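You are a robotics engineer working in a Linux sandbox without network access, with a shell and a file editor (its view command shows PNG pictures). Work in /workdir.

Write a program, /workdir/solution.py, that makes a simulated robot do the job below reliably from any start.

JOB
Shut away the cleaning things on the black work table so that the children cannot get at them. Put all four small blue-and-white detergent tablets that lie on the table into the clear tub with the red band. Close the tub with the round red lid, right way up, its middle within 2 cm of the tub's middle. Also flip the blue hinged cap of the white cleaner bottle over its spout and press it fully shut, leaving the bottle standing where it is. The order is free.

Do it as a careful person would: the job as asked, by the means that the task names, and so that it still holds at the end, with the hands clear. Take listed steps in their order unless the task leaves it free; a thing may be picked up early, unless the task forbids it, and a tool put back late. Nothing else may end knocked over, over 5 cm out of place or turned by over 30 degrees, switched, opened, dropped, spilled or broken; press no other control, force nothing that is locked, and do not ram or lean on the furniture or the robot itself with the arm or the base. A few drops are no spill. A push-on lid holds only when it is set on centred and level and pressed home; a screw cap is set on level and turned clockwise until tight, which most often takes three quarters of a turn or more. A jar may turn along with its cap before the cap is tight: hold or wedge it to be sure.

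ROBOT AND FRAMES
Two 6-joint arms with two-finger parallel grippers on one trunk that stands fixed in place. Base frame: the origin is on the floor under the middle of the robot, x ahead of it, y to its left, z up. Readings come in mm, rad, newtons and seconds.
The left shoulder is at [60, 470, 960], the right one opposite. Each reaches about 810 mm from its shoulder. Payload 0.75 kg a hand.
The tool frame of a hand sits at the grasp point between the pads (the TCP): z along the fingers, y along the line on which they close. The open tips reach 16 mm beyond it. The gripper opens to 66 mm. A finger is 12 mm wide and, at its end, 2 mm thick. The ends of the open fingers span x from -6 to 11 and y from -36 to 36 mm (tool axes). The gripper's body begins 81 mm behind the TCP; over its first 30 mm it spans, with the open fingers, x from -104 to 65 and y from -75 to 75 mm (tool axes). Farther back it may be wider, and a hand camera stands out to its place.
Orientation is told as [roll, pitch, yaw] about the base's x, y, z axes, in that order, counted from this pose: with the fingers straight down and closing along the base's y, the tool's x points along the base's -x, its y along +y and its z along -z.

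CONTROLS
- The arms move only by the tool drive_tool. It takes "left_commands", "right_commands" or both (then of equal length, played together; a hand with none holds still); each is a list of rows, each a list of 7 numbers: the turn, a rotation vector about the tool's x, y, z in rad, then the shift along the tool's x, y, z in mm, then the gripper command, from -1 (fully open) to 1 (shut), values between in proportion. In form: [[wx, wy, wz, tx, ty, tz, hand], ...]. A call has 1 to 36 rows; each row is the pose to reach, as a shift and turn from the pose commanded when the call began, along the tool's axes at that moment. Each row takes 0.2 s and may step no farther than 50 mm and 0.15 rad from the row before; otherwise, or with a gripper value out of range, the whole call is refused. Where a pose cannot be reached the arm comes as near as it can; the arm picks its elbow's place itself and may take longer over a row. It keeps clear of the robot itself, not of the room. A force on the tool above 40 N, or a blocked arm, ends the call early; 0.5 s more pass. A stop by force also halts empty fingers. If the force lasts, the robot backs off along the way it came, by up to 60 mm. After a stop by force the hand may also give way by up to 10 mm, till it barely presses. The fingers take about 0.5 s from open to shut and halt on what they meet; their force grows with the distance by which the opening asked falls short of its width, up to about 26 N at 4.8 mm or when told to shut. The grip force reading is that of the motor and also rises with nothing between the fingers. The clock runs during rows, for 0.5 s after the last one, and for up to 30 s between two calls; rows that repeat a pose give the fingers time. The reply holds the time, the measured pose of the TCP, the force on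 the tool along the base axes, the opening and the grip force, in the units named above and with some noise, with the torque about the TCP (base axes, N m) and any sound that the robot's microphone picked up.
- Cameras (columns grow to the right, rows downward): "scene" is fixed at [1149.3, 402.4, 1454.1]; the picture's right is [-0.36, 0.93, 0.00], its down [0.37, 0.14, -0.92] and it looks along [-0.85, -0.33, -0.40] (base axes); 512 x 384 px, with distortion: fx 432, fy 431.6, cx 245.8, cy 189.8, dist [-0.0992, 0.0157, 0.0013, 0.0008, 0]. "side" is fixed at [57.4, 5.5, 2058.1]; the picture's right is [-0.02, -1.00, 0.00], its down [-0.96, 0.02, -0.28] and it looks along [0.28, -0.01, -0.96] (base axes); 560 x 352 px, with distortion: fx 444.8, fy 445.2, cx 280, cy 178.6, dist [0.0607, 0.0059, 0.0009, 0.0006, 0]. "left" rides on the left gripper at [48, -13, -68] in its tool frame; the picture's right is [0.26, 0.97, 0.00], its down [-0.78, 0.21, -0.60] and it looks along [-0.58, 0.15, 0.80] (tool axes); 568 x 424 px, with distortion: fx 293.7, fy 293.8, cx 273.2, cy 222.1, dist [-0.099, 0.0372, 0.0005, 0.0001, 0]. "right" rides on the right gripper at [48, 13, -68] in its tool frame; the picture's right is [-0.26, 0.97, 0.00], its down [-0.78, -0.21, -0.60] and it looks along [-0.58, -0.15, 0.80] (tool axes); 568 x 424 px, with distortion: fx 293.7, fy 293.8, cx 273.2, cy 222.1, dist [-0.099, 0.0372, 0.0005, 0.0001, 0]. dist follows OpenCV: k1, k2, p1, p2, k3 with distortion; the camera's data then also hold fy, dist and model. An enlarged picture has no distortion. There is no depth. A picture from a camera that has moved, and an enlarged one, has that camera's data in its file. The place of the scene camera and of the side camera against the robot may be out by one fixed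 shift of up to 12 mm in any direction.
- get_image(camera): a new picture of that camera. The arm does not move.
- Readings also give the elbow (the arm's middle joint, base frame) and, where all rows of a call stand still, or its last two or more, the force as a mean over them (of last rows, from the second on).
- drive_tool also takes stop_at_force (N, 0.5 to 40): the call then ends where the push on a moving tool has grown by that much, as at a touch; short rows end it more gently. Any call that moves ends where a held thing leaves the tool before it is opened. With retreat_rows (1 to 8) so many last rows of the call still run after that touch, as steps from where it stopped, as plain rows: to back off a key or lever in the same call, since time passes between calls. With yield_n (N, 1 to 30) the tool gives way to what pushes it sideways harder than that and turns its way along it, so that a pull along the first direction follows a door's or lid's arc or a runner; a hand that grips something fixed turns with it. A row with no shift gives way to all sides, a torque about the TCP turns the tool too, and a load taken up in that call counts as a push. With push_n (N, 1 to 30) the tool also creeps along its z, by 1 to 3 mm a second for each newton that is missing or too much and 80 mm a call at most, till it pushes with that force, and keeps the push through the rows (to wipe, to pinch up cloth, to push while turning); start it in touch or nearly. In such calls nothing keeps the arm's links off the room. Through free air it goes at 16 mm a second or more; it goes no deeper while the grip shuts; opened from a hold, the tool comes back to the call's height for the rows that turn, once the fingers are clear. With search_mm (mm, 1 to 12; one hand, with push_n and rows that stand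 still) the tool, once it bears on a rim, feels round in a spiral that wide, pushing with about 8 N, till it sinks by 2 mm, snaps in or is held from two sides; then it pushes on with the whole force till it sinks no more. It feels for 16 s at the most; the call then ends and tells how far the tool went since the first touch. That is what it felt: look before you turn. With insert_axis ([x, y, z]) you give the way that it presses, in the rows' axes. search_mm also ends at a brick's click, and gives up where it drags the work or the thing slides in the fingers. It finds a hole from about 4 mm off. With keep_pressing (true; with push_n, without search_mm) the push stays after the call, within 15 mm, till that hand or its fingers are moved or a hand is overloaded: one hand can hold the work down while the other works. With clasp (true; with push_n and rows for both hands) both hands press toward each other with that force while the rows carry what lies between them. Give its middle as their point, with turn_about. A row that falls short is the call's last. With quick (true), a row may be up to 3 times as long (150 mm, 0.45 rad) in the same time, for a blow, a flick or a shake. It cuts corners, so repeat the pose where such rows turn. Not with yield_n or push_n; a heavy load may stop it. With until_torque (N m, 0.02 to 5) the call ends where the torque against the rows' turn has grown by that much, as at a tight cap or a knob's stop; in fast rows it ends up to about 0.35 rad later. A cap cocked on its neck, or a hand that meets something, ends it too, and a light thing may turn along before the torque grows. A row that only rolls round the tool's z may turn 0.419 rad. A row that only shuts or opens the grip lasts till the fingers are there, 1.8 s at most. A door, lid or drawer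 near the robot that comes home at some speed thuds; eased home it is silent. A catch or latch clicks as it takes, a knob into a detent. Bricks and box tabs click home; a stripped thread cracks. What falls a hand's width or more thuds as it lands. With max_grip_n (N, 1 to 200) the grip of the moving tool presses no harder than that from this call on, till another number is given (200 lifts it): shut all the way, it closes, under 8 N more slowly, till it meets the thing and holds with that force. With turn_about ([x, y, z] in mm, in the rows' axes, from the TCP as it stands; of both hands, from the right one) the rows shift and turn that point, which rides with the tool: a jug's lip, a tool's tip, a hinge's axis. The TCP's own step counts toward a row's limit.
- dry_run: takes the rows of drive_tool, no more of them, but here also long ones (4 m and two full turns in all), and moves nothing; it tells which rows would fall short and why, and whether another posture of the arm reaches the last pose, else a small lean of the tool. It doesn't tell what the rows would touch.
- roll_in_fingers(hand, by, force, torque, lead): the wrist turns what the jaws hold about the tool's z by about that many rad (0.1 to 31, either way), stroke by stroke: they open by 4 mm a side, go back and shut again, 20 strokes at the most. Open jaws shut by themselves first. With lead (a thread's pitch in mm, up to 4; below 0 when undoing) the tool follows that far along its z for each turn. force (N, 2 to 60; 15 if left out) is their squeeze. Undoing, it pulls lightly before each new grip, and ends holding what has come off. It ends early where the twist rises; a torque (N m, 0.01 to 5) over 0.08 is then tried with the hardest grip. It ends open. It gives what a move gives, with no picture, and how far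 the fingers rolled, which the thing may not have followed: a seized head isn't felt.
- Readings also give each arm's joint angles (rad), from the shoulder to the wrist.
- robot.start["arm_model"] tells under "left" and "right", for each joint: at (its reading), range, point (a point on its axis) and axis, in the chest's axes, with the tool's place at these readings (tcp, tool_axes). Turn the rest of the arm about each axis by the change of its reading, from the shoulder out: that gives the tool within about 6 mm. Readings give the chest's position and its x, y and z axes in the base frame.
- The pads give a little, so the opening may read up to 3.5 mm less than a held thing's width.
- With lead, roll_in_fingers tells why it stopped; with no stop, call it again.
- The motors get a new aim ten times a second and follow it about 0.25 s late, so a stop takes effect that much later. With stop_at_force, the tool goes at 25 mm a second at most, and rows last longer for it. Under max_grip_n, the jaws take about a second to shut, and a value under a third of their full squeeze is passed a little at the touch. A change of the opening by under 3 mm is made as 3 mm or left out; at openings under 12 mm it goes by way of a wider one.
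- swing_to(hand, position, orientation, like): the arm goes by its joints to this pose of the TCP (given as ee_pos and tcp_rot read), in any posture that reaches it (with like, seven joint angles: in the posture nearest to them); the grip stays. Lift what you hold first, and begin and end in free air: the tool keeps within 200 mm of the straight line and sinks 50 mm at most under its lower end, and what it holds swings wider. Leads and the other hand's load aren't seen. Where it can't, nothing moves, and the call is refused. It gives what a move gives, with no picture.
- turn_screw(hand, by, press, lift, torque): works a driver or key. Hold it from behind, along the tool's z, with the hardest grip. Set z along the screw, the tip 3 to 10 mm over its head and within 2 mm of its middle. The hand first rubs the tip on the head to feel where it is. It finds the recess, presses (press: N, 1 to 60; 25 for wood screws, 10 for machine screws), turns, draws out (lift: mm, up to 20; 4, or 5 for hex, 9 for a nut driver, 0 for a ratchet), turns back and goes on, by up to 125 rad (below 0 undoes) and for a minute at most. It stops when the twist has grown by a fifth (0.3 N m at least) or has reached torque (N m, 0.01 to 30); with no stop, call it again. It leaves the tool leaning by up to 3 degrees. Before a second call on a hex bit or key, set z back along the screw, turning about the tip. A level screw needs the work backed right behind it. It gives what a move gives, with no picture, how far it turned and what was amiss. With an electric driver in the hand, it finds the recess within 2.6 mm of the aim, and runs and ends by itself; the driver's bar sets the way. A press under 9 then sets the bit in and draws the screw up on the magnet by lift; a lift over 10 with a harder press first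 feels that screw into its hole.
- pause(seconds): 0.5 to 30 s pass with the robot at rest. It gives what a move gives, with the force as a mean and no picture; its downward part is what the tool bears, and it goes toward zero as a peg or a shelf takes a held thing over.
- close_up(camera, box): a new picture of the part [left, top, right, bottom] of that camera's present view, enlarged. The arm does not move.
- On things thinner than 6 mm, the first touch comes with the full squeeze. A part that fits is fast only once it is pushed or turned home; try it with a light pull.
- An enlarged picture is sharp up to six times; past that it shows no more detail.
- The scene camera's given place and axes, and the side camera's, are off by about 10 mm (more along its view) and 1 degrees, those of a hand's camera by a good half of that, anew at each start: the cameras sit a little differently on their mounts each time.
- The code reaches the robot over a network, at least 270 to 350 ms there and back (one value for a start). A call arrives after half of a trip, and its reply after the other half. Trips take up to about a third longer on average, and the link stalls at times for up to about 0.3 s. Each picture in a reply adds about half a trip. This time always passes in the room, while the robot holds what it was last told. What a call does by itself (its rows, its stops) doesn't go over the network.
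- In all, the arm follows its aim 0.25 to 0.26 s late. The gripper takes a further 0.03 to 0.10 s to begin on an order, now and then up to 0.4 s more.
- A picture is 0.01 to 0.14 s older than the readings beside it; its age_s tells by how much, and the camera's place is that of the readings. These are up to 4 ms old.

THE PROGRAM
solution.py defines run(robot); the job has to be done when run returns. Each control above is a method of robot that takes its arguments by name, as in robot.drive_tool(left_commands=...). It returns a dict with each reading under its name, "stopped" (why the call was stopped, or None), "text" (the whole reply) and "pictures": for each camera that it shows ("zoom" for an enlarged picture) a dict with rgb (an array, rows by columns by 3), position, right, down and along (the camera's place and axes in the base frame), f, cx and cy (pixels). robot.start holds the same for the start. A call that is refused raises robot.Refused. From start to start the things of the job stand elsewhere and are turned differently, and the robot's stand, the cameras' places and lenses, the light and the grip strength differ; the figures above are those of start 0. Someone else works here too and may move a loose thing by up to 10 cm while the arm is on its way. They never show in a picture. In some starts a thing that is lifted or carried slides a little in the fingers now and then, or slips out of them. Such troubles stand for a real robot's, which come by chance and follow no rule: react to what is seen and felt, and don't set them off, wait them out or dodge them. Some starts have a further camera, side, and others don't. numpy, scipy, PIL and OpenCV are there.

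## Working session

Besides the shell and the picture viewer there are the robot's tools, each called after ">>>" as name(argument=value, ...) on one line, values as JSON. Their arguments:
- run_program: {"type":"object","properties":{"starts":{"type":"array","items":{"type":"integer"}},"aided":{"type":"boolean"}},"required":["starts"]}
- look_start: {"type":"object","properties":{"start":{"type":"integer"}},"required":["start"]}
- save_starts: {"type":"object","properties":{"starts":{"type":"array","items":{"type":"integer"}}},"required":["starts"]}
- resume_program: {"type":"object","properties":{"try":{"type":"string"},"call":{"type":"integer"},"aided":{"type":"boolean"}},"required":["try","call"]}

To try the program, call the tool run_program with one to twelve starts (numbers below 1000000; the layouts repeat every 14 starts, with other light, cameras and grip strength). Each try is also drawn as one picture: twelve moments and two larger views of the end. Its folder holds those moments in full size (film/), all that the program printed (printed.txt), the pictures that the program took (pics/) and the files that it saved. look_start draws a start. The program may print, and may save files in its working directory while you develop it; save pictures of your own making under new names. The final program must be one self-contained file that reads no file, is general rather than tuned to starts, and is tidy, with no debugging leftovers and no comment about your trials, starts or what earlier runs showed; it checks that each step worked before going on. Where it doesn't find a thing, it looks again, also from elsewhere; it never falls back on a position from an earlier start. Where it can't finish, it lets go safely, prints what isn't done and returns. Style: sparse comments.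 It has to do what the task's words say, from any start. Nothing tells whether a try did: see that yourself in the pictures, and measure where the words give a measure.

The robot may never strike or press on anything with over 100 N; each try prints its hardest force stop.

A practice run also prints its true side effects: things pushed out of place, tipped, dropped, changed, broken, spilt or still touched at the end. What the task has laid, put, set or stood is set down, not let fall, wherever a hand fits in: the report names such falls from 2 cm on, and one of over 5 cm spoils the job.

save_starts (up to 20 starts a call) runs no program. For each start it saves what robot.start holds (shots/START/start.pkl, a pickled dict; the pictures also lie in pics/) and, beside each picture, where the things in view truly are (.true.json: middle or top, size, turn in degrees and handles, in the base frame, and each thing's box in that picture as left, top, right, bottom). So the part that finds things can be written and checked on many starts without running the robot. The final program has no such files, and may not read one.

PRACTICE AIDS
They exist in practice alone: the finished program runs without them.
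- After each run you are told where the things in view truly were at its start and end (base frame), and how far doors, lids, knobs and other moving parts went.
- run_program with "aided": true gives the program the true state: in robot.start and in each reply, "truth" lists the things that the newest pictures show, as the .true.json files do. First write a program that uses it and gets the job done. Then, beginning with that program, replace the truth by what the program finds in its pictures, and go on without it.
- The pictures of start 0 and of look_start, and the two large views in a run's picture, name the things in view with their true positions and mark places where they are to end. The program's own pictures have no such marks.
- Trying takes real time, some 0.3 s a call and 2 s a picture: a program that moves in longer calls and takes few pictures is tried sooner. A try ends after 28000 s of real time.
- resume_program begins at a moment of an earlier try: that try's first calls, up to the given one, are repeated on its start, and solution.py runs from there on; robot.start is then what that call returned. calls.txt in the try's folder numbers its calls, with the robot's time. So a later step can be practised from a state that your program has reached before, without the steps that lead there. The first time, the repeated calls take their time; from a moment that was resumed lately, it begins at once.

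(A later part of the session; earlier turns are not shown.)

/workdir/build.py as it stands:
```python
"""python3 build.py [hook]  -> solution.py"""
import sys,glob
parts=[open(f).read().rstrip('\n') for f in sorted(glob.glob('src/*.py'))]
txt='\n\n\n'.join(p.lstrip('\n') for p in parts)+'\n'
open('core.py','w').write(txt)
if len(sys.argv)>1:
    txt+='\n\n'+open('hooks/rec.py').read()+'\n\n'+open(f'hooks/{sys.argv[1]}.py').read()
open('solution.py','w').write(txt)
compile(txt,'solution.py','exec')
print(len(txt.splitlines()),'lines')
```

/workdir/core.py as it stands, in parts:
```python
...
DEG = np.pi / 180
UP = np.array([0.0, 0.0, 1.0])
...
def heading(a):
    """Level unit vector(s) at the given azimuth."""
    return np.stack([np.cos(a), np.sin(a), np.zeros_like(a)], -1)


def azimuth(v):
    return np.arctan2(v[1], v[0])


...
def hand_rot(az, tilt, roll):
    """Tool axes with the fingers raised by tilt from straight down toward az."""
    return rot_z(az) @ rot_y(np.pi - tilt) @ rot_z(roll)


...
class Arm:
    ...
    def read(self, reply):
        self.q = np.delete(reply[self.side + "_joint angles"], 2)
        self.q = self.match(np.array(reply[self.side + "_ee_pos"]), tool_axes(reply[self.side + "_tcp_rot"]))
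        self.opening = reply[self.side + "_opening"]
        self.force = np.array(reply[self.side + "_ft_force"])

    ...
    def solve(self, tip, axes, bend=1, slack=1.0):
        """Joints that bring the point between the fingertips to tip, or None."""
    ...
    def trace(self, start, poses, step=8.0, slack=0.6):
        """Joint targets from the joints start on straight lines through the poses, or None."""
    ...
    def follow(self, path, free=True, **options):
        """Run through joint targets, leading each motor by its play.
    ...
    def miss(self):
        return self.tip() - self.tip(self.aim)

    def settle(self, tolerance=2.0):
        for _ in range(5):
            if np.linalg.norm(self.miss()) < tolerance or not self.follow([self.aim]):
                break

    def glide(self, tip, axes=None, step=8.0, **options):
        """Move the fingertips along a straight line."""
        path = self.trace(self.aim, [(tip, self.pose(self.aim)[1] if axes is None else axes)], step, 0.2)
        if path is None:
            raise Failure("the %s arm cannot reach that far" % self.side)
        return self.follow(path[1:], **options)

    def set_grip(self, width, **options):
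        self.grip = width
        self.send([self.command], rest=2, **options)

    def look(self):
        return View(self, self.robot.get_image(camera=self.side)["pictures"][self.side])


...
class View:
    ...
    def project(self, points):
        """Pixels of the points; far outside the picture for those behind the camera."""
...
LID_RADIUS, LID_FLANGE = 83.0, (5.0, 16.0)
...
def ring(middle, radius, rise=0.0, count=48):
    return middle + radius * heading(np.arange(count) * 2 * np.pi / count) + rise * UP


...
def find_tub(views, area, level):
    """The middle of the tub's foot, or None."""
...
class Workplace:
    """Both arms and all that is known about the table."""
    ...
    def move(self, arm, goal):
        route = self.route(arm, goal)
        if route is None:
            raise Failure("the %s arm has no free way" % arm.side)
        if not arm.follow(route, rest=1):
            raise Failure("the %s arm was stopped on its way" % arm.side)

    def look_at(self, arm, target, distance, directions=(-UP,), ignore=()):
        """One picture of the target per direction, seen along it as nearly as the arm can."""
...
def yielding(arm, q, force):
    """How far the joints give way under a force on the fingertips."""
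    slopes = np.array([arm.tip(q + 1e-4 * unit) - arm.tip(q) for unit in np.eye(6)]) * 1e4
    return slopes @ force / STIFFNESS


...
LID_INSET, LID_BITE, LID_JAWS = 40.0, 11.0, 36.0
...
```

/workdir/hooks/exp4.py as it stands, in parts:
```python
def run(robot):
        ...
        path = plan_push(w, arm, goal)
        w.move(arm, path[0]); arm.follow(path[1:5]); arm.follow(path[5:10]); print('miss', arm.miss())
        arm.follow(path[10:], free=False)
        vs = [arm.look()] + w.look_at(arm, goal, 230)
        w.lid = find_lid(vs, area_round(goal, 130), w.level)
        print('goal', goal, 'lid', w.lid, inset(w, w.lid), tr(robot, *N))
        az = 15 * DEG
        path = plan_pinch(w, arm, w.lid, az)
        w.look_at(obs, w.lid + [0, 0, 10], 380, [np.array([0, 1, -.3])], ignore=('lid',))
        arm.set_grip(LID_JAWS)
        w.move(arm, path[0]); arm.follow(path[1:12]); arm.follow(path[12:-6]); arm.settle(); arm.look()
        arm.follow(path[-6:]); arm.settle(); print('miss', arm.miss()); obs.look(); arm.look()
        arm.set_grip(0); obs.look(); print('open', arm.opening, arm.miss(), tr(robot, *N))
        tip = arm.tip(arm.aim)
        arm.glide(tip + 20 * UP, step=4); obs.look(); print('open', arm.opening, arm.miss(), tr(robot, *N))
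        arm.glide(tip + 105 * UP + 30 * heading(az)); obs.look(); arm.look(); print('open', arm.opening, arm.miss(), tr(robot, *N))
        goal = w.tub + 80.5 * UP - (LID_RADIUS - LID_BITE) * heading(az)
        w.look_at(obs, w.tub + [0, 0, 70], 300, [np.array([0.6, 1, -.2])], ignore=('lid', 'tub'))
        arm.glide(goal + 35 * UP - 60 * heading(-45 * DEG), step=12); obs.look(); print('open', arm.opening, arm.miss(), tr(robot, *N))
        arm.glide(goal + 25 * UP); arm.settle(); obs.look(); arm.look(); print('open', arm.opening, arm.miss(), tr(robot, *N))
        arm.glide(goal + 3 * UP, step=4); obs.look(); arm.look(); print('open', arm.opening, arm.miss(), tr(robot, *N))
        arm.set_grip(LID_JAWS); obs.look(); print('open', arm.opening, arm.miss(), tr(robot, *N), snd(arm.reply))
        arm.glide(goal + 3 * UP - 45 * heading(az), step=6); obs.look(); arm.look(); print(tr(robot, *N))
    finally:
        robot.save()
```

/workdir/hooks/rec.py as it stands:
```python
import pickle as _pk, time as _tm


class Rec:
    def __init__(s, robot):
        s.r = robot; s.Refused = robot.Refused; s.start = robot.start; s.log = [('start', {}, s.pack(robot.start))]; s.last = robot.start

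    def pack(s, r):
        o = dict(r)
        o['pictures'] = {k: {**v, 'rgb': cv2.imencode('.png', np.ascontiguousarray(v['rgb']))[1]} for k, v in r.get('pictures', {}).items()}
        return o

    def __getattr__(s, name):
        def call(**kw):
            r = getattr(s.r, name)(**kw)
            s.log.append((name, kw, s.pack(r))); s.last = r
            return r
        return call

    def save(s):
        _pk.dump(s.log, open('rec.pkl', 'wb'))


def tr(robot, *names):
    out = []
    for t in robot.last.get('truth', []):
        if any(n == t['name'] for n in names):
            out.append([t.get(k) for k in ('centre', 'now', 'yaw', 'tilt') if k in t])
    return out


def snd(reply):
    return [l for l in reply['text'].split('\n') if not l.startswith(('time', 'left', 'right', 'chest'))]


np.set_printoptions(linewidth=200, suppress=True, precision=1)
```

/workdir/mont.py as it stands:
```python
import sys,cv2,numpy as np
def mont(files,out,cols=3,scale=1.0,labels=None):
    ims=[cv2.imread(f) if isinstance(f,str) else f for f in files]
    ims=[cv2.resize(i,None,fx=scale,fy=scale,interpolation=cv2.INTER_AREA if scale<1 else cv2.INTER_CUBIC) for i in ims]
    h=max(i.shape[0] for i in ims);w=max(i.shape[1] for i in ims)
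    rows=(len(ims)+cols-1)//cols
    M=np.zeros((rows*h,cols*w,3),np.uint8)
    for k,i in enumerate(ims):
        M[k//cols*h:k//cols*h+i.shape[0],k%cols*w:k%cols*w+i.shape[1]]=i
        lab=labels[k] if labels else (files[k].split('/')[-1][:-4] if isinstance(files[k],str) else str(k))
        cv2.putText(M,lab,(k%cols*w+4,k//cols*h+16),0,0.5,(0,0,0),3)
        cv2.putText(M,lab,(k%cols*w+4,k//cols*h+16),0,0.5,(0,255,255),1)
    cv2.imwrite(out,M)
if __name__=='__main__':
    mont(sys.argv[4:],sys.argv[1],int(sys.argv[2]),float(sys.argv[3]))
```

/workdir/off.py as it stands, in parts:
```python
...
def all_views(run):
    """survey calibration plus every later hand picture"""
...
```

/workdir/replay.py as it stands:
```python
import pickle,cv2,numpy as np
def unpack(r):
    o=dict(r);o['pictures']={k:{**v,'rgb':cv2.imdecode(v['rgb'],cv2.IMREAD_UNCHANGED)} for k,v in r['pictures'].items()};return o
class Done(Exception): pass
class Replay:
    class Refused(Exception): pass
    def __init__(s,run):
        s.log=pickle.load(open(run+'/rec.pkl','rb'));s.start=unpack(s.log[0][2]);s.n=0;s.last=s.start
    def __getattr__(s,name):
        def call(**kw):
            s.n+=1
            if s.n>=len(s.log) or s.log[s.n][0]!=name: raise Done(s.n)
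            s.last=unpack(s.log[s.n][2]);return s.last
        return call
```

>>> run_program(starts=[14,17], aided=true)

```text
start 14: the program ran to its end; ended at 166 s after 83 calls; force stops 0; side effects: none; picture: runs/014_start14/film.png
truly, at the start (base frame, mm): detergent tablet middle [339.0, -39.0, 936.0], turned -159.0 degrees; detergent tub middle [519.0, 75.0, 966.0], turned -99.0 degrees; detergent tablet middle [323.0, 107.0, 936.0], turned -94.0 degrees; detergent tablet middle [603.0, 237.0, 936.0], turned -112.0 degrees; detergent tablet middle [380.0, -87.0, 936.0], turned 4.0 degrees; red tub lid middle [407.0, 359.0, 937.0], turned 120.0 degrees; cream cleaner flip lid middle [530.0, -70.0, 1142.0], turned to 150.0 degrees (shut 0.0, open 150.0); brass pestle middle [575.0, 635.0, 998.0], turned -90.0 degrees; sour cherry middle [593.0, 401.0, 942.0], turned -90.0 degrees; sour cherry middle [593.0, 378.0, 942.0], turned -90.0 degrees; saucer middle [605.0, 390.0, 937.0], turned -90.0 degrees; sour cherry middle [616.0, 401.0, 942.0], turned -90.0 degrees; side plate middle [620.0, -455.0, 937.0], turned -90.0 degrees; sour cherry middle [616.0, 378.0, 942.0], turned -90.0 degrees; brass mortar middle [640.0, 540.0, 964.0], turned -90.0 degrees; pomegranate half middle [650.0, -294.0, 947.0], turned -90.0 degrees
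truly, at the end (base frame, mm): detergent tablet middle [339.0, -39.0, 936.0], turned -159.0 degrees; detergent tub middle [520.0, 74.0, 966.0], turned -98.0 degrees; detergent tablet middle [323.0, 107.0, 936.0], turned -94.0 degrees; detergent tablet middle [603.0, 237.0, 936.0], turned -112.0 degrees; detergent tablet middle [380.0, -87.0, 936.0], turned 4.0 degrees; red tub lid middle [520.0, 73.0, 1011.0], turned 120.0 degrees; cream cleaner flip lid middle [530.0, -70.0, 1142.0], turned to 150.0 degrees (shut 0.0, open 150.0); cream cleaner middle [490.0, -70.0, 1031.0], turned -90.0 degrees; tea glass middle [580.0, -140.0, 969.0], turned -90.0 degrees; pomegranate half middle [650.0, -226.0, 947.0], turned -90.0 degrees; pomegranate plate middle [650.0, -260.0, 939.0], turned -90.0 degrees; pomegranate half middle [650.0, -294.0, 947.0], turned -90.0 degrees; sour cherry middle [593.0, 378.0, 942.0], turned -90.0 degrees; side plate middle [620.0, -455.0, 937.0], turned -90.0 degrees; sour cherry middle [616.0, 378.0, 942.0], turned -90.0 degrees; saucer middle [605.0, 390.0, 937.0], turned -90.0 degrees
truly, parts that move: cream cleaner flip lid turns from 0 (shut) to 150 (open) degrees: 150 at the start, 150 to 150 on the way, 150 at the end; cherry stoner plunger slides from 0 (shut) to 22 (open) mm: -0 at the start, -0 to -0 on the way, -0 at the end
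miss [-0.7 -0.   1.1]
goal [310.8 320.  930. ] lid [317.2 322.5 930. ] 46.38773055494394 [[[519.0, 75.0, 966.0], -99.0, 0], [[318.0, 323.0, 937.0], 121.0, 0]]
miss [ 0.8  0.5 -1.2]
open 13.6 [1.7 0.  0.4] [[[519.0, 75.0, 966.0], -99.0, 0], [[319.0, 323.0, 938.0], 121.0, 0]]
open 12.8 [ 0.7  0.7 -1.8] [[[519.0, 75.0, 966.0], -99.0, 0], [[318.0, 323.0, 950.0], 121.0, 4]]
open 12.8 [-0.7 -0.3  0.1] [[[519.0, 75.0, 966.0], -99.0, 0], [[346.0, 330.0, 1037.0], 121.0, 4]]
open 12.8 [-1.5  0.3  1.2] [[[519.0, 75.0, 966.0], -99.0, 0], [[475.0, 117.0, 1037.0], 121.0, 5]]
open 12.8 [-1.  -0.4 -0.5] [[[519.0, 75.0, 966.0], -99.0, 0], [[519.0, 74.0, 1025.0], 121.0, 5]]
open 12.8 [ 0.8 -1.5  5.9] [[[520.0, 74.0, 966.0], -98.0, 0], [[520.0, 73.0, 1012.0], 120.0, 3]]
open 35.8 [ 0.8 -1.6  5.8] [[[520.0, 74.0, 966.0], -98.0, 0], [[520.0, 73.0, 1011.0], 120.0, 2]] []
[[[520.0, 74.0, 966.0], -98.0, 0], [[520.0, 73.0, 1011.0], 120.0, 2]]

start 17: the program ran to its end; ended at 162 s after 83 calls; force stops 0; side effects: none; picture: runs/014_start17/film.png
truly, at the start (base frame, mm): detergent tablet middle [402.0, 17.0, 936.0], turned 44.0 degrees; detergent tub middle [589.0, 80.0, 966.0], turned 82.0 degrees; detergent tablet middle [475.0, 67.0, 936.0], turned -12.0 degrees; detergent tablet middle [651.0, 242.0, 936.0], turned 143.0 degrees; detergent tablet middle [358.0, -114.0, 936.0], turned 174.0 degrees; red tub lid middle [437.0, 313.0, 937.0], turned -156.0 degrees; cream cleaner flip lid middle [580.0, -70.0, 1142.0], turned to 150.0 degrees (shut 0.0, open 150.0); brass pestle middle [625.0, 635.0, 998.0], turned -90.0 degrees; sour cherry middle [643.0, 401.0, 942.0], turned -90.0 degrees; sour cherry middle [643.0, 378.0, 942.0], turned -90.0 degrees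; saucer middle [655.0, 390.0, 937.0], turned -90.0 degrees; sour cherry middle [666.0, 401.0, 942.0], turned -90.0 degrees; sour cherry middle [666.0, 378.0, 942.0], turned -90.0 degrees; side plate middle [670.0, -455.0, 937.0], turned -90.0 degrees; brass mortar middle [690.0, 540.0, 964.0], turned -90.0 degrees
truly, at the end (base frame, mm): detergent tablet middle [368.0, 9.0, 936.0], turned 44.0 degrees; detergent tub middle [589.0, 80.0, 966.0], turned 83.0 degrees; detergent tablet middle [475.0, 67.0, 936.0], turned -12.0 degrees; detergent tablet middle [651.0, 242.0, 936.0], turned 143.0 degrees; detergent tablet middle [358.0, -114.0, 936.0], turned 174.0 degrees; red tub lid middle [590.0, 78.0, 1011.0], turned -158.0 degrees; cream cleaner flip lid middle [580.0, -70.0, 1142.0], turned to 150.0 degrees (shut 0.0, open 150.0); cream cleaner middle [540.0, -70.0, 1031.0], turned -90.0 degrees; tea glass middle [630.0, -140.0, 969.0], turned -90.0 degrees; pomegranate half middle [700.0, -226.0, 947.0], turned -90.0 degrees; pomegranate plate middle [700.0, -260.0, 939.0], turned -90.0 degrees; pomegranate half middle [700.0, -294.0, 947.0], turned -90.0 degrees; sour cherry middle [643.0, 378.0, 942.0], turned -90.0 degrees; sour cherry middle [666.0, 378.0, 942.0], turned -90.0 degrees; saucer middle [655.0, 390.0, 937.0], turned -90.0 degrees; sour cherry middle [643.0, 401.0, 942.0], turned -90.0 degrees
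truly, parts that move: cream cleaner flip lid turns from 0 (shut) to 150 (open) degrees: 150 at the start, 150 to 150 on the way, 150 at the end; cherry stoner plunger slides from 0 (shut) to 22 (open) mm: -0 at the start, -0 to -0 on the way, -0 at the end
miss [ 0.1 -0.1  0.6]
goal [356.5 317.8 930.4] lid [362.1 317.3 930.4] 45.52957590612781 [[[589.0, 80.0, 966.0], 82.0, 0], [[366.0, 312.0, 937.0], -157.0, 0]]
miss [-0.2  0.4 -1.4]
open 13.3 [0.6 1.1 0.4] [[[589.0, 80.0, 966.0], 82.0, 0], [[367.0, 312.0, 938.0], -158.0, 0]]
open 12.5 [ 0.5  0.8 -1.9] [[[589.0, 80.0, 966.0], 82.0, 0], [[367.0, 312.0, 948.0], -157.0, 6]]
open 12.5 [-0.9  0.3 -0.2] [[[589.0, 80.0, 966.0], 82.0, 0], [[395.0, 318.0, 1035.0], -157.0, 6]]
open 12.5 [-2.  -1.2 -0.1] [[[589.0, 80.0, 966.0], 82.0, 0], [[546.0, 120.0, 1034.0], -158.0, 6]]
open 12.5 [-0.8 -1.4 -0.9] [[[589.0, 80.0, 966.0], 82.0, 0], [[589.0, 77.0, 1023.0], -158.0, 6]]
open 12.5 [ 0.6 -1.3  7. ] [[[590.0, 80.0, 967.0], 83.0, 1], [[591.0, 77.0, 1014.0], -158.0, 3]]
open 35.7 [ 0.6 -1.   0.6] [[[589.0, 80.0, 966.0], 83.0, 0], [[590.0, 78.0, 1011.0], -158.0, 2]] []
[[[589.0, 80.0, 966.0], 83.0, 0], [[590.0, 78.0, 1011.0], -158.0, 2]]
```

```bash
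cd /workdir && ls runs/014_start14/pics/*.png | tail -18 | xargs -n1 basename | tr '\n' ' '; A=$(ls runs/014_start14/pics/*.png | tail -16); python3 mont.py v/m.png 4 0.8 $A
```

```text
065_left.png 068_right.png 074_left.png 077_right.png 078_left.png 080_right.png 082_right.png 085_right.png 086_left.png 088_right.png 091_right.png 093_right.png 094_left.png 096_right.png 097_left.png 100_right.png 102_right.png 103_left.png 
```

View /workdir/v/m.png

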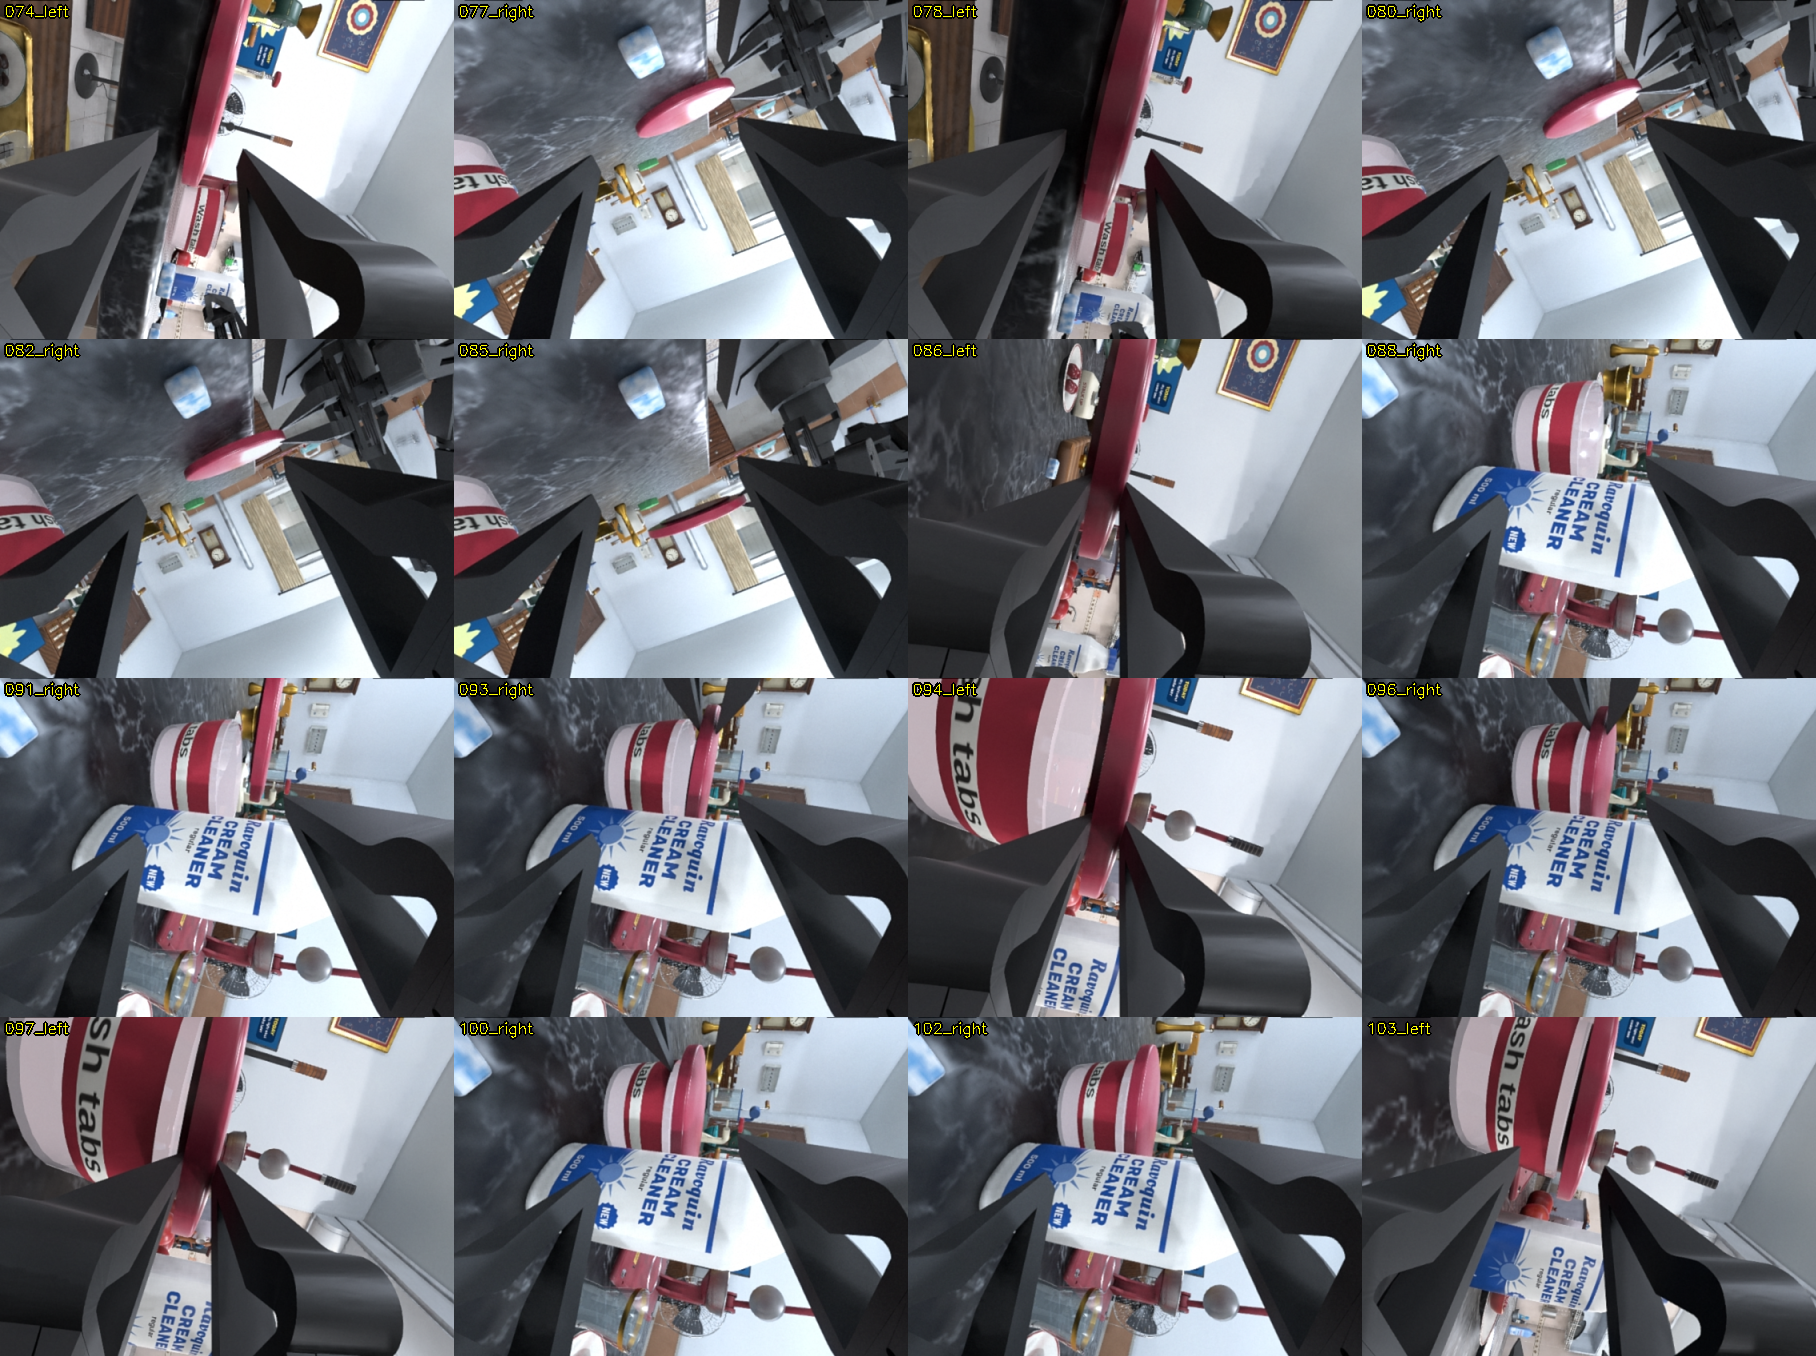

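```bash
cd /workdir && cat > t.py <<'E'
from off import *
from mont import mont
run='runs/014_start14'
arms,views,z,pts,truth=all_views(run)
V={v.n:v for v in views};print(list(V)[20:])
tub=find_tub(views[:20],Workplace.AREA,z);print(tub,z)
L=[v for v in views[20:] if v.arm.side=='left']
ims=[]
for v in (L[-5],L[-3],L[-1]):
    g=np.uint8(255*(v.rgb[...,::-1]/255)**.6)
    im=cv2.resize(g,None,fx=3,fy=3,interpolation=cv2.INTER_CUBIC)
    if v is not L[-5]:
      for p in (ring(tub,68,75,90),ring(tub,59.5,1,90)):
        for u in v.project(p): cv2.circle(im,(int(u[0]*3+1),int(u[1]*3+1)),1,(0,255,255),-1)
    ims.append(im[0:900,450:1050])
mont(ims,'v/m.png',3,1)
E
python3 t.py
```

```text
cal time 4.5
[49, 51, 53, 58, 60, 61, 63, 65, 67, 68, 70, 72, 74, 75, 77, 78, 80, 82, 83]
[518.06  74.09 929.95] 929.9549567528817
```

View /workdir/v/m.png

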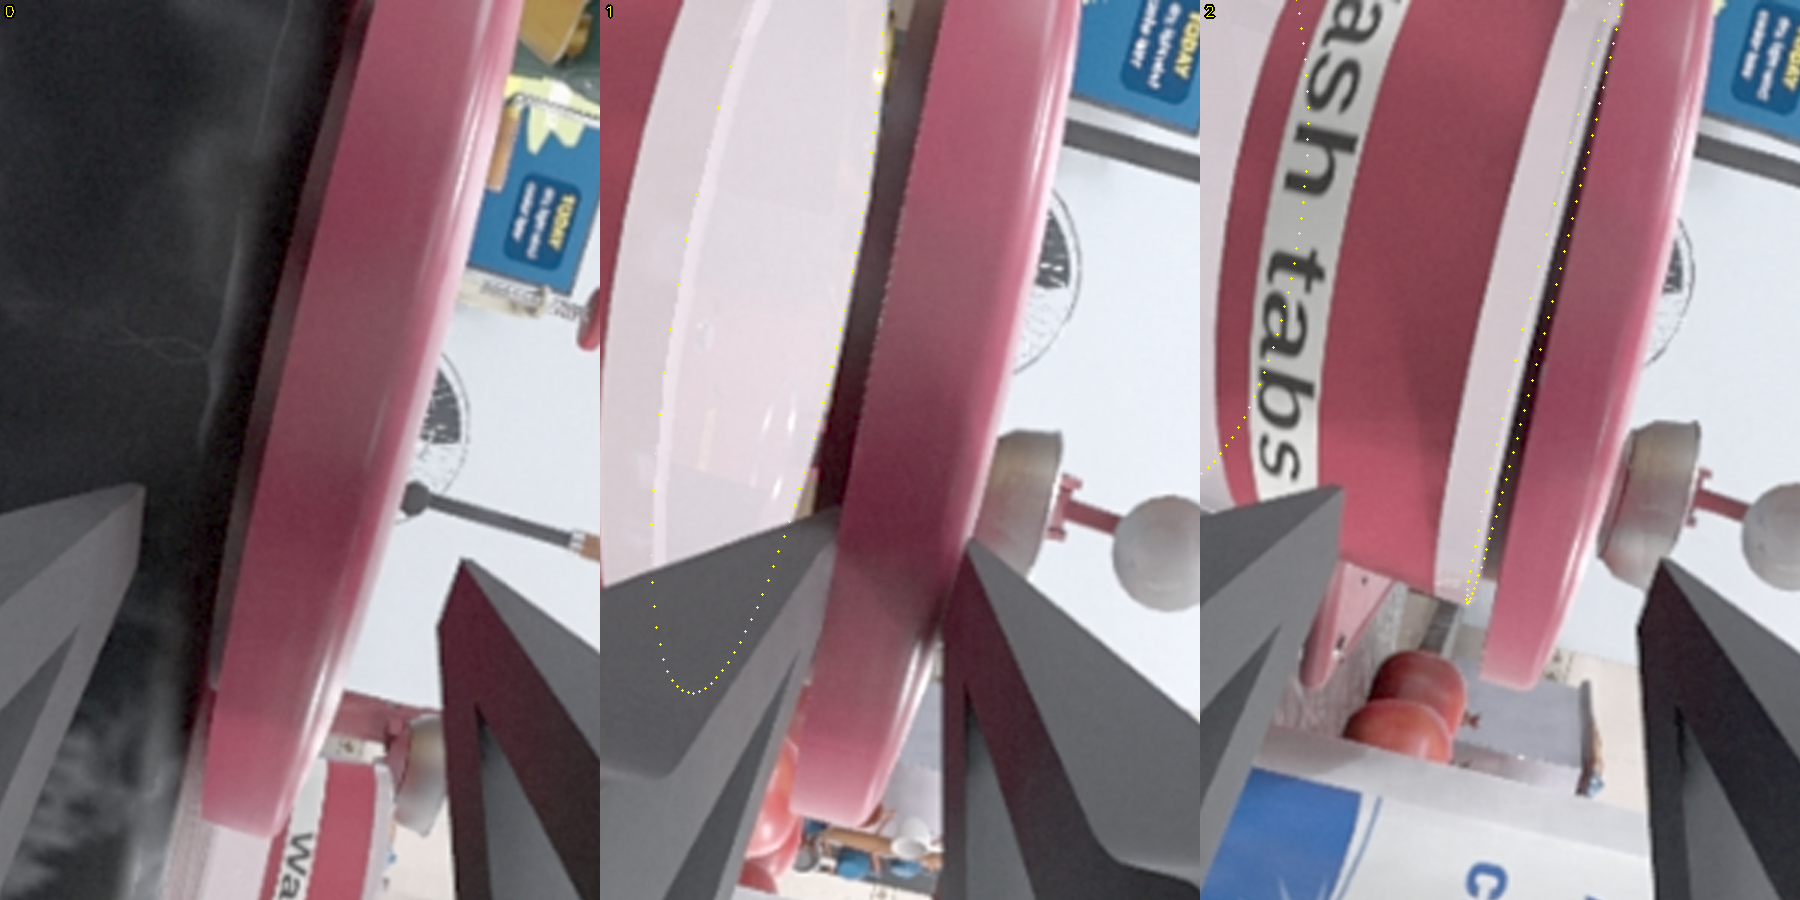

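```bash
cd /workdir && python3 - <<'E'
s=open('hooks/exp4.py').read()
a=s.index("        arm.follow(path[-6:])")
s=s[:a]+'''        arm.follow(path[-6:]); arm.settle()
        arm.set_grip(0)
        tip = arm.tip(arm.aim)
        arm.glide(tip + 20 * UP, step=4)
        arm.glide(tip + 105 * UP + 30 * heading(az))
        goal = w.tub + 80.5 * UP - (LID_RADIUS - LID_BITE) * heading(az)
        w.look_at(obs, w.tub + [0, 0, 70], 300, [np.array([1, .6, -.3])], ignore=('lid', 'tub'))
        arm.glide(goal + 35 * UP - 60 * heading(-45 * DEG), step=12)
        h, s = heading(az), heading(az + np.pi / 2)
        def state():
            obs.look(); t = tr(robot, *N); tub, lid = sorted(t, key=lambda e: e[0][2])
            d = np.subtract(lid[0], tub[0])
            return np.array([d @ h, d @ s, lid[0][2], lid[-1], tub[-1]]), np.array(tub[0])
        tub0 = state()[1]
        for a0, drag, e in ((-4, 7, 0), (-4, 7, 2), (-4, 7, -2), (-7, 12, 0), (0, 0, 0), (-4, 4, 0)):
            arm.glide(goal + 26 * UP); arm.settle(1.2)
            d, tub = state()
            here = arm.tip() - d[0] * h - d[1] * s; here[2] = goal[2]
            arm.glide(here + a0 * h + e * s + 26 * UP); arm.settle(1.2)
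            arm.glide(here + a0 * h + e * s + 13 * UP, step=3); arm.settle(1.5); s1 = state()[0]; m1 = arm.miss()
            arm.glide(here + (a0 + drag) * h + e * s + 12 * UP, step=2, free=False); s2 = state()[0]
            arm.glide(here + (a0 + drag) * h + e * s + 5 * UP, step=2, free=False); s3 = state()[0]; m3 = arm.miss()
            arm.set_grip(LID_JAWS); s4, tub = state(); arm.look()
            print((a0, drag, e), s1, m1, s2, s3, m3, '->', s4, tub - tub0, snd(arm.reply))
            goal = w.tub + (tub - tub0) + 80.5 * UP - (LID_RADIUS - LID_BITE) * heading(az)
            if (a0, drag, e) == (-4, 4, 0): break
            arm.glide(goal + s4[0] * h + s4[1] * s + 3 * UP); arm.settle(1.5); arm.set_grip(0)
        arm.glide(goal + 5 * UP - 45 * h, step=6); arm.glide(goal + 80 * UP - 45 * h); arm.set_grip(0)
        w.tub = w.tub + (tub - tub0)
        top = w.tub + 91 * UP
        for tilt in range(10, 60, 5):
            axes = hand_rot(azimuth(top - arm.shoulder), tilt * DEG, -90 * DEG)
            path = arm.trace(arm.solve(top + 50 * UP, axes), [(top, axes)], 5)
            if path: break
        w.move(arm, path[0]); arm.follow(path[1:-2]); arm.follow(path[-2:], free=False)
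        for f in (3, 6, 10, 15, 20):
            ok = arm.follow([path[-1] + yielding(arm, path[-1], -f * UP)], free=False); sn = snd(arm.reply)
            print(f, arm.tip() - top, arm.force, state()[0], sn)
            if not ok: break
        arm.follow(path[::-1], free=False); print(state())
    finally:
        robot.save()
'''
s=s.replace("        w.look_at(obs, w.lid + [0, 0, 10], 380, [np.array([0, 1, -.3])], ignore=('lid',))\n","")
open('hooks/exp5.py','w').write(s)
E
python3 build.py exp5
```

```text
1138 lines
```

>>> run_program(starts=[14,18], aided=true)

```text
start 14: the program crashed; ended at 349 s after 249 calls; force stops 3, the hardest at 40 N; side effects: none; picture: runs/015_start14/film.png
truly, at the start (base frame, mm): detergent tablet middle [339.0, -39.0, 936.0], turned -159.0 degrees; detergent tub middle [519.0, 75.0, 966.0], turned -99.0 degrees; detergent tablet middle [323.0, 107.0, 936.0], turned -94.0 degrees; detergent tablet middle [603.0, 237.0, 936.0], turned -112.0 degrees; detergent tablet middle [380.0, -87.0, 936.0], turned 4.0 degrees; red tub lid middle [407.0, 359.0, 937.0], turned 120.0 degrees; cream cleaner flip lid middle [530.0, -70.0, 1142.0], turned to 150.0 degrees (shut 0.0, open 150.0); brass pestle middle [575.0, 635.0, 998.0], turned -90.0 degrees; sour cherry middle [593.0, 401.0, 942.0], turned -90.0 degrees; sour cherry middle [593.0, 378.0, 942.0], turned -90.0 degrees; saucer middle [605.0, 390.0, 937.0], turned -90.0 degrees; sour cherry middle [616.0, 401.0, 942.0], turned -90.0 degrees; side plate middle [620.0, -455.0, 937.0], turned -90.0 degrees; sour cherry middle [616.0, 378.0, 942.0], turned -90.0 degrees; brass mortar middle [640.0, 540.0, 964.0], turned -90.0 degrees; pomegranate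 half middle [650.0, -294.0, 947.0], turned -90.0 degrees
truly, at the end (base frame, mm): detergent tablet middle [339.0, -39.0, 936.0], turned -159.0 degrees; detergent tub middle [535.0, 93.0, 966.0], turned -106.0 degrees; detergent tablet middle [323.0, 107.0, 936.0], turned -94.0 degrees; detergent tablet middle [603.0, 237.0, 936.0], turned -112.0 degrees; detergent tablet middle [380.0, -87.0, 936.0], turned 4.0 degrees; red tub lid middle [535.0, 93.0, 1012.0], turned 132.0 degrees; cream cleaner flip lid middle [530.0, -70.0, 1142.0], turned to 150.0 degrees (shut 0.0, open 150.0); cream cleaner middle [490.0, -70.0, 1031.0], turned -90.0 degrees; tea glass middle [580.0, -140.0, 969.0], turned -90.0 degrees; pomegranate half middle [650.0, -226.0, 947.0], turned -90.0 degrees; pomegranate plate middle [650.0, -260.0, 939.0], turned -90.0 degrees; pomegranate half middle [650.0, -294.0, 947.0], turned -90.0 degrees; sour cherry middle [593.0, 378.0, 942.0], turned -90.0 degrees; sour cherry middle [616.0, 378.0, 942.0], turned -90.0 degrees; saucer middle [605.0, 390.0, 937.0], turned -90.0 degrees; sour cherry middle [593.0, 401.0, 942.0], turned -90.0 degrees
truly, parts that move: cream cleaner flip lid turns from 0 (shut) to 150 (open) degrees: 150 at the start, 150 to 150 on the way, 150 at the end; cherry stoner plunger slides from 0 (shut) to 22 (open) mm: -0 at the start, -0 to -0 on the way, -0 at the end
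miss [-0.7  1.1 -0. ]
goal [310.9 320.3 929.8] lid [316.8 322.4 929.8] 45.87999551535195 [[[519.0, 75.0, 966.0], -99.0, 0], [[318.0, 323.0, 937.0], 121.0, 0]]
(-4, 7, 0) [  -5.3   -0.6 1015.     6.     0. ] [-2.6 -2.8  0.1] [   2.6   -1.7 1015.     6.     2. ] [   1.7   -1.5 1014.     5.     2. ] [-1.1 -4.2  5.5] -> [   0.    0. 1011.    2.    0.] [1. 0. 0.] ['stops so far: 3, the hardest at 40 N']
(-4, 7, 2) [  -2.9    0.8 1015.     6.     1. ] [-0.1 -1.3  0.1] [   0.    0. 1015.    6.    3.] [  -0.3   -1.  1013.     4.     2. ] [-2.1 -3.1  4. ] -> [   1.    -0.3 1010.     1.     0. ] [-1.  3.  0.] ['stops so far: 3, the hardest at 40 N']
(-4, 7, -2) [  -2.7   -2.4 1017.     5.     0. ] [-0.7 -0.9  1.1] [   0.4   -2.2 1016.     4.     1. ] [   0.7   -1.2 1012.     3.     2. ] [-0.1  0.5  1.1] -> [   0.    0. 1011.    2.    0.] [2. 4. 0.] ['stops so far: 3, the hardest at 40 N']
(-7, 12, 0) [  -4.1    0.1 1015.     6.     0. ] [-0.2 -0.5 -0.8] [   1.7   -1.5 1016.     7.     1. ] [   0.4   -2.2 1013.     4.     2. ] [0.8 0.9 1.6] -> [   0.    0. 1011.    2.    0.] [ 9. 10.  0.] ['stops so far: 3, the hardest at 40 N']
(0, 0, 0) [   1.    -0.3 1016.     7.     0. ] [ 0.7 -0.6  0.7] [   0.    0. 1015.    6.    0.] [   1.    -0.3 1014.     5.     1. ] [-0.5  1.2 -1.9] -> [   1.2    0.7 1011.     2.     0. ] [12. 15.  0.] ['stops so far: 3, the hardest at 40 N']
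(-4, 4, 0) [  -1.9    0.5 1015.     6.     0. ] [-0.1  0.3 -1.6] [   0.7   -1.2 1016.     7.     0. ] [  -0.3   -1.  1014.     5.     1. ] [-0.5  0.1 -0.3] -> [   0.    0. 1012.    3.    0.] [16. 18.  0.] ['stops so far: 3, the hardest at 40 N']
Traceback (most recent call last):
  File "solution.py", line 1131, in run
    w.move(arm, path[0]); arm.follow(path[1:-2]); arm.follow(path[-2:], free=False)
    ~~~~~~^^^^^^^^^^^^^^
  File "solution.py", line 909, in move
    raise Failure("the %s arm has no free way" % arm.side)
<run_path>.Failure: the left arm has no free way

start 18: the program crashed; ended at 364 s after 237 calls; force stops 6, the hardest at 40 N; side effects: none; picture: runs/015_start18/film.png
truly, at the start (base frame, mm): detergent tablet middle [368.0, -15.0, 936.0], turned -119.0 degrees; detergent tub middle [487.0, 122.0, 966.0], turned -87.0 degrees; detergent tablet middle [285.0, 162.0, 936.0], turned -95.0 degrees; detergent tablet middle [505.0, 256.0, 936.0], turned -49.0 degrees; detergent tablet middle [245.0, -111.0, 936.0], turned -107.0 degrees; red tub lid middle [372.0, 353.0, 937.0], turned 8.0 degrees; cream cleaner flip lid middle [480.0, -70.0, 1142.0], turned to 150.0 degrees (shut 0.0, open 150.0); brass pestle middle [525.0, 635.0, 998.0], turned -90.0 degrees; sour cherry middle [543.0, 401.0, 942.0], turned -90.0 degrees; sour cherry middle [543.0, 378.0, 942.0], turned -90.0 degrees; saucer middle [555.0, 390.0, 937.0], turned -90.0 degrees; side plate middle [570.0, -455.0, 937.0], turned -90.0 degrees; sour cherry middle [566.0, 401.0, 942.0], turned -90.0 degrees; sour cherry middle [566.0, 378.0, 942.0], turned -90.0 degrees; brass mortar middle [590.0, 540.0, 964.0], turned -90.0 degrees; cherry stoner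 plunger middle [680.0, 380.0, 1071.0], slid to -0.0 (shut 0.0, open 22.0)
truly, at the end (base frame, mm): detergent tablet middle [368.0, -15.0, 936.0], turned -119.0 degrees; detergent tub middle [498.0, 119.0, 966.0], turned -87.0 degrees; detergent tablet middle [285.0, 162.0, 936.0], turned -95.0 degrees; detergent tablet middle [505.0, 256.0, 936.0], turned -49.0 degrees; detergent tablet middle [245.0, -111.0, 936.0], turned -107.0 degrees; red tub lid middle [497.0, 121.0, 1011.0], turned 33.0 degrees; cream cleaner flip lid middle [480.0, -70.0, 1142.0], turned to 150.0 degrees (shut 0.0, open 150.0); cream cleaner middle [440.0, -70.0, 1031.0], turned -89.0 degrees; tea glass middle [530.0, -140.0, 969.0], turned -90.0 degrees; pomegranate half middle [600.0, -226.0, 947.0], turned -90.0 degrees; pomegranate plate middle [600.0, -260.0, 939.0], turned -90.0 degrees; pomegranate half middle [600.0, -294.0, 947.0], turned -90.0 degrees; sour cherry middle [543.0, 378.0, 942.0], turned -90.0 degrees; sour cherry middle [566.0, 378.0, 942.0], turned -90.0 degrees; saucer middle [555.0, 390.0, 937.0], turned -90.0 degrees; sour cherry middle [543.0, 401.0, 942.0], turned -90.0 degrees
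truly, parts that move: cream cleaner flip lid turns from 0 (shut) to 150 (open) degrees: 150 at the start, 150 to 150 on the way, 150 at the end; cherry stoner plunger slides from 0 (shut) to 22 (open) mm: -0 at the start, -0 to -0 on the way, -0 at the end; press lever turns from 0 (shut) to 62 (open) degrees: 0 at the start, 0 to 0 on the way, 0 at the end
miss [0.9 0.3 1.3]
goal [269.4 320.8 929.4] lid [271.5 328.6 929.4] 42.07601803030447 [[[487.0, 122.0, 966.0], -87.0, 0], [[264.0, 330.0, 937.0], 16.0, 0]]
(-4, 7, 0) [   0.8   33.9 1021.     9.     0. ] [0. 0. 0.] [   7.9   21.7 1020.     7.     0. ] [   8.3   19.5 1018.     5.     1. ] [ 4.5 12.1 10.9] -> [   7.1   18.8 1013.     0.     0. ] [1. 3. 0.] ['stops so far: 5, the hardest at 40 N']
(-4, 7, 2) [   3.5    5.3 1018.     5.     0. ] [5.  5.  3.7] [   3.9    3.1 1017.     5.     2. ] [   4.9    2.8 1016.     3.     2. ] [1.4 0.8 6.6] -> [   1.     3.9 1012.     3.     0. ] [4. 4. 0.] ['stops so far: 5, the hardest at 40 N']
(-4, 7, -2) [  -2.4   -1.4 1016.     7.     0. ] [-0.6 -0.9  2.4] [  -1.5   -1.7 1015.     6.     1. ] [   1.    -0.3 1014.     5.     1. ] [-3.9 -8.2  6. ] -> [  -1.     0.3 1012.     3.     0. ] [ 5. -4.  0.] ['stops so far: 5, the hardest at 40 N']
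(-7, 12, 0) [  -1.5   -1.7 1016.     7.     0. ] [-1.6 -2.   1.7] [   1.4   -2.4 1016.     7.     2. ] [   0.4   -2.2 1015.     6.     2. ] [-1.9 -3.7  7.1] -> [  -1.     0.3 1011.     3.     0. ] [ 7. -2.  0.] ['stops so far: 6, the hardest at 40 N']
(0, 0, 0) [   1.    -0.3 1016.     7.     1. ] [ 0.  -1.   2.1] [   1.    -0.3 1016.     7.     1. ] [   0.7   -1.2 1013.     4.     2. ] [-0.3 -1.3  2.7] -> [  -1.     0.3 1011.     2.     0. ] [ 9. -1.  0.] ['stops so far: 6, the hardest at 40 N']
(-4, 4, 0) [  -0.4    2.2 1015.     6.     0. ] [-0.8 -1.3  1.4] [   1.7    2.6 1015.     6.     2. ] [   0.5    1.9 1013.     4.     1. ] [ 0.3 -1.   2.2] -> [  -0.4    2.2 1011.     2.     0. ] [11. -3.  0.] ['stops so far: 6, the hardest at 40 N']
Traceback (most recent call last):
  File "solution.py", line 1131, in run
    w.move(arm, path[0]); arm.follow(path[1:-2]); arm.follow(path[-2:], free=False)
    ~~~~~~^^^^^^^^^^^^^^
  File "solution.py", line 909, in move
    raise Failure("the %s arm has no free way" % arm.side)
<run_path>.Failure: the left arm has no free way
```

```bash
cd /workdir && cat > stops.py <<'E'
import sys
from replay import *
for run in sys.argv[1:]:
    R=Replay(run)
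    for i,(name,kw,r) in enumerate(R.log):
        if r.get('stopped') or any(w in r.get('text','') for w in('heard','out of reach','short')):
            s='left' if 'left_commands' in kw else 'right'
            print(run[-7:],i,name,s,len(kw.get(s+'_commands',[])),r[s+'_ee_pos'],r[s+'_joint angles'],r[s+'_ft_force'],[l[:170] for l in r['text'].split('\n') if not l.startswith(('time','left','right','chest','stops so'))])
E
python3 stops.py runs/015_start14 runs/015_start18; python3 mont.py v/m.png 1 1.0 runs/015_start18/film.png
```

```text
start14 64 drive_tool left 21 [383.3, 112.7, 1037.1] [1.262, 0.421, 0.0, 1.714, -1.539, 1.503, 0.52] [4.9, -14.7, -5.1] ['stopped in row 21 (left hand): the force on the tool passed its limit at 40 N (the readings are from after the stop) (hand on the other arm); the commanded pose is now th']
start14 66 drive_tool left 11 [412.8, 70.3, 1034.3] [1.23, 0.572, 0.0, 1.45, -1.529, 1.485, 0.358] [6.7, -13.5, -0.3] ['stopped in row 9 (left hand): the force on the tool passed its limit at 40 N (the readings are from after the stop) (hand on the other arm); the commanded pose is now the']
start14 68 drive_tool left 5 [428.4, 55.1, 1037.5] [1.211, 0.641, 0.0, 1.3, -1.504, 1.485, 0.244] [6.2, -12.8, 2.1] ['stopped in row 5 (left hand): the force on the tool passed its limit at 40 N (the readings are from after the stop) (hand on the other arm); the commanded pose is now the']
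start18 63 drive_tool left 20 [356.6, 159.3, 1045.7] [1.292, 0.291, 0.0, 1.904, -1.517, 1.571, 0.592] [5.6, -11.0, -0.4] ['stopped in row 20 (left hand): the force on the tool passed its limit at 40 N (the readings are from after the stop) (hand on the other arm); the commanded pose is now th']
start18 65 drive_tool left 10 [374.4, 148.2, 1043.2] [1.257, 0.346, 0.0, 1.815, -1.511, 1.555, 0.539] [5.6, -10.3, -0.8] ['stopped in row 6 (left hand): the force on the tool passed its limit at 40 N (the readings are from after the stop) (hand on the other arm); the commanded pose is now the']
start18 67 drive_tool left 8 [391.7, 136.5, 1039.9] [1.225, 0.412, 0.0, 1.709, -1.497, 1.552, 0.464] [6.3, -12.6, -2.3] ['stopped in row 6 (left hand): the force on the tool passed its limit at 40 N (the readings are from after the stop) (hand on the other arm); the commanded pose is now the']
start18 68 drive_tool left 16 [403.1, 124.5, 1039.4] [1.21, 0.475, 0.0, 1.6, -1.482, 1.571, 0.408] [5.2, -10.4, 1.4] ['stopped in row 12 (left hand): the force on the tool passed its limit at 40 N (the readings are from after the stop) (hand on the other arm); the commanded pose is now th']
start18 70 drive_tool left 17 [415.0, 111.6, 1035.7] [1.196, 0.548, 0.0, 1.48, -1.468, 1.592, 0.375] [4.0, -7.9, 0.9] ['stopped in row 17 (left hand): the force on the tool passed its limit at 40 N (the readings are from after the stop) (hand on the other arm); the commanded pose is now th']
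start18 155 drive_tool left 1 [411.5, 94.5, 1034.0] [1.215, 0.607, 0.0, 1.386, -1.459, 1.628, 0.302] [-2.4, 3.8, -0.6] ['stopped in row 1 (left hand): the force on the tool passed its limit at 40 N (the readings are from after the stop) (hand on the other arm); the commanded pose is now the']
start18 200 drive_tool left 3 [414.4, 91.3, 1022.1] [1.211, 0.637, 0.0, 1.377, -1.463, 1.621, 0.333] [-2.9, 5.8, -0.3] []
```

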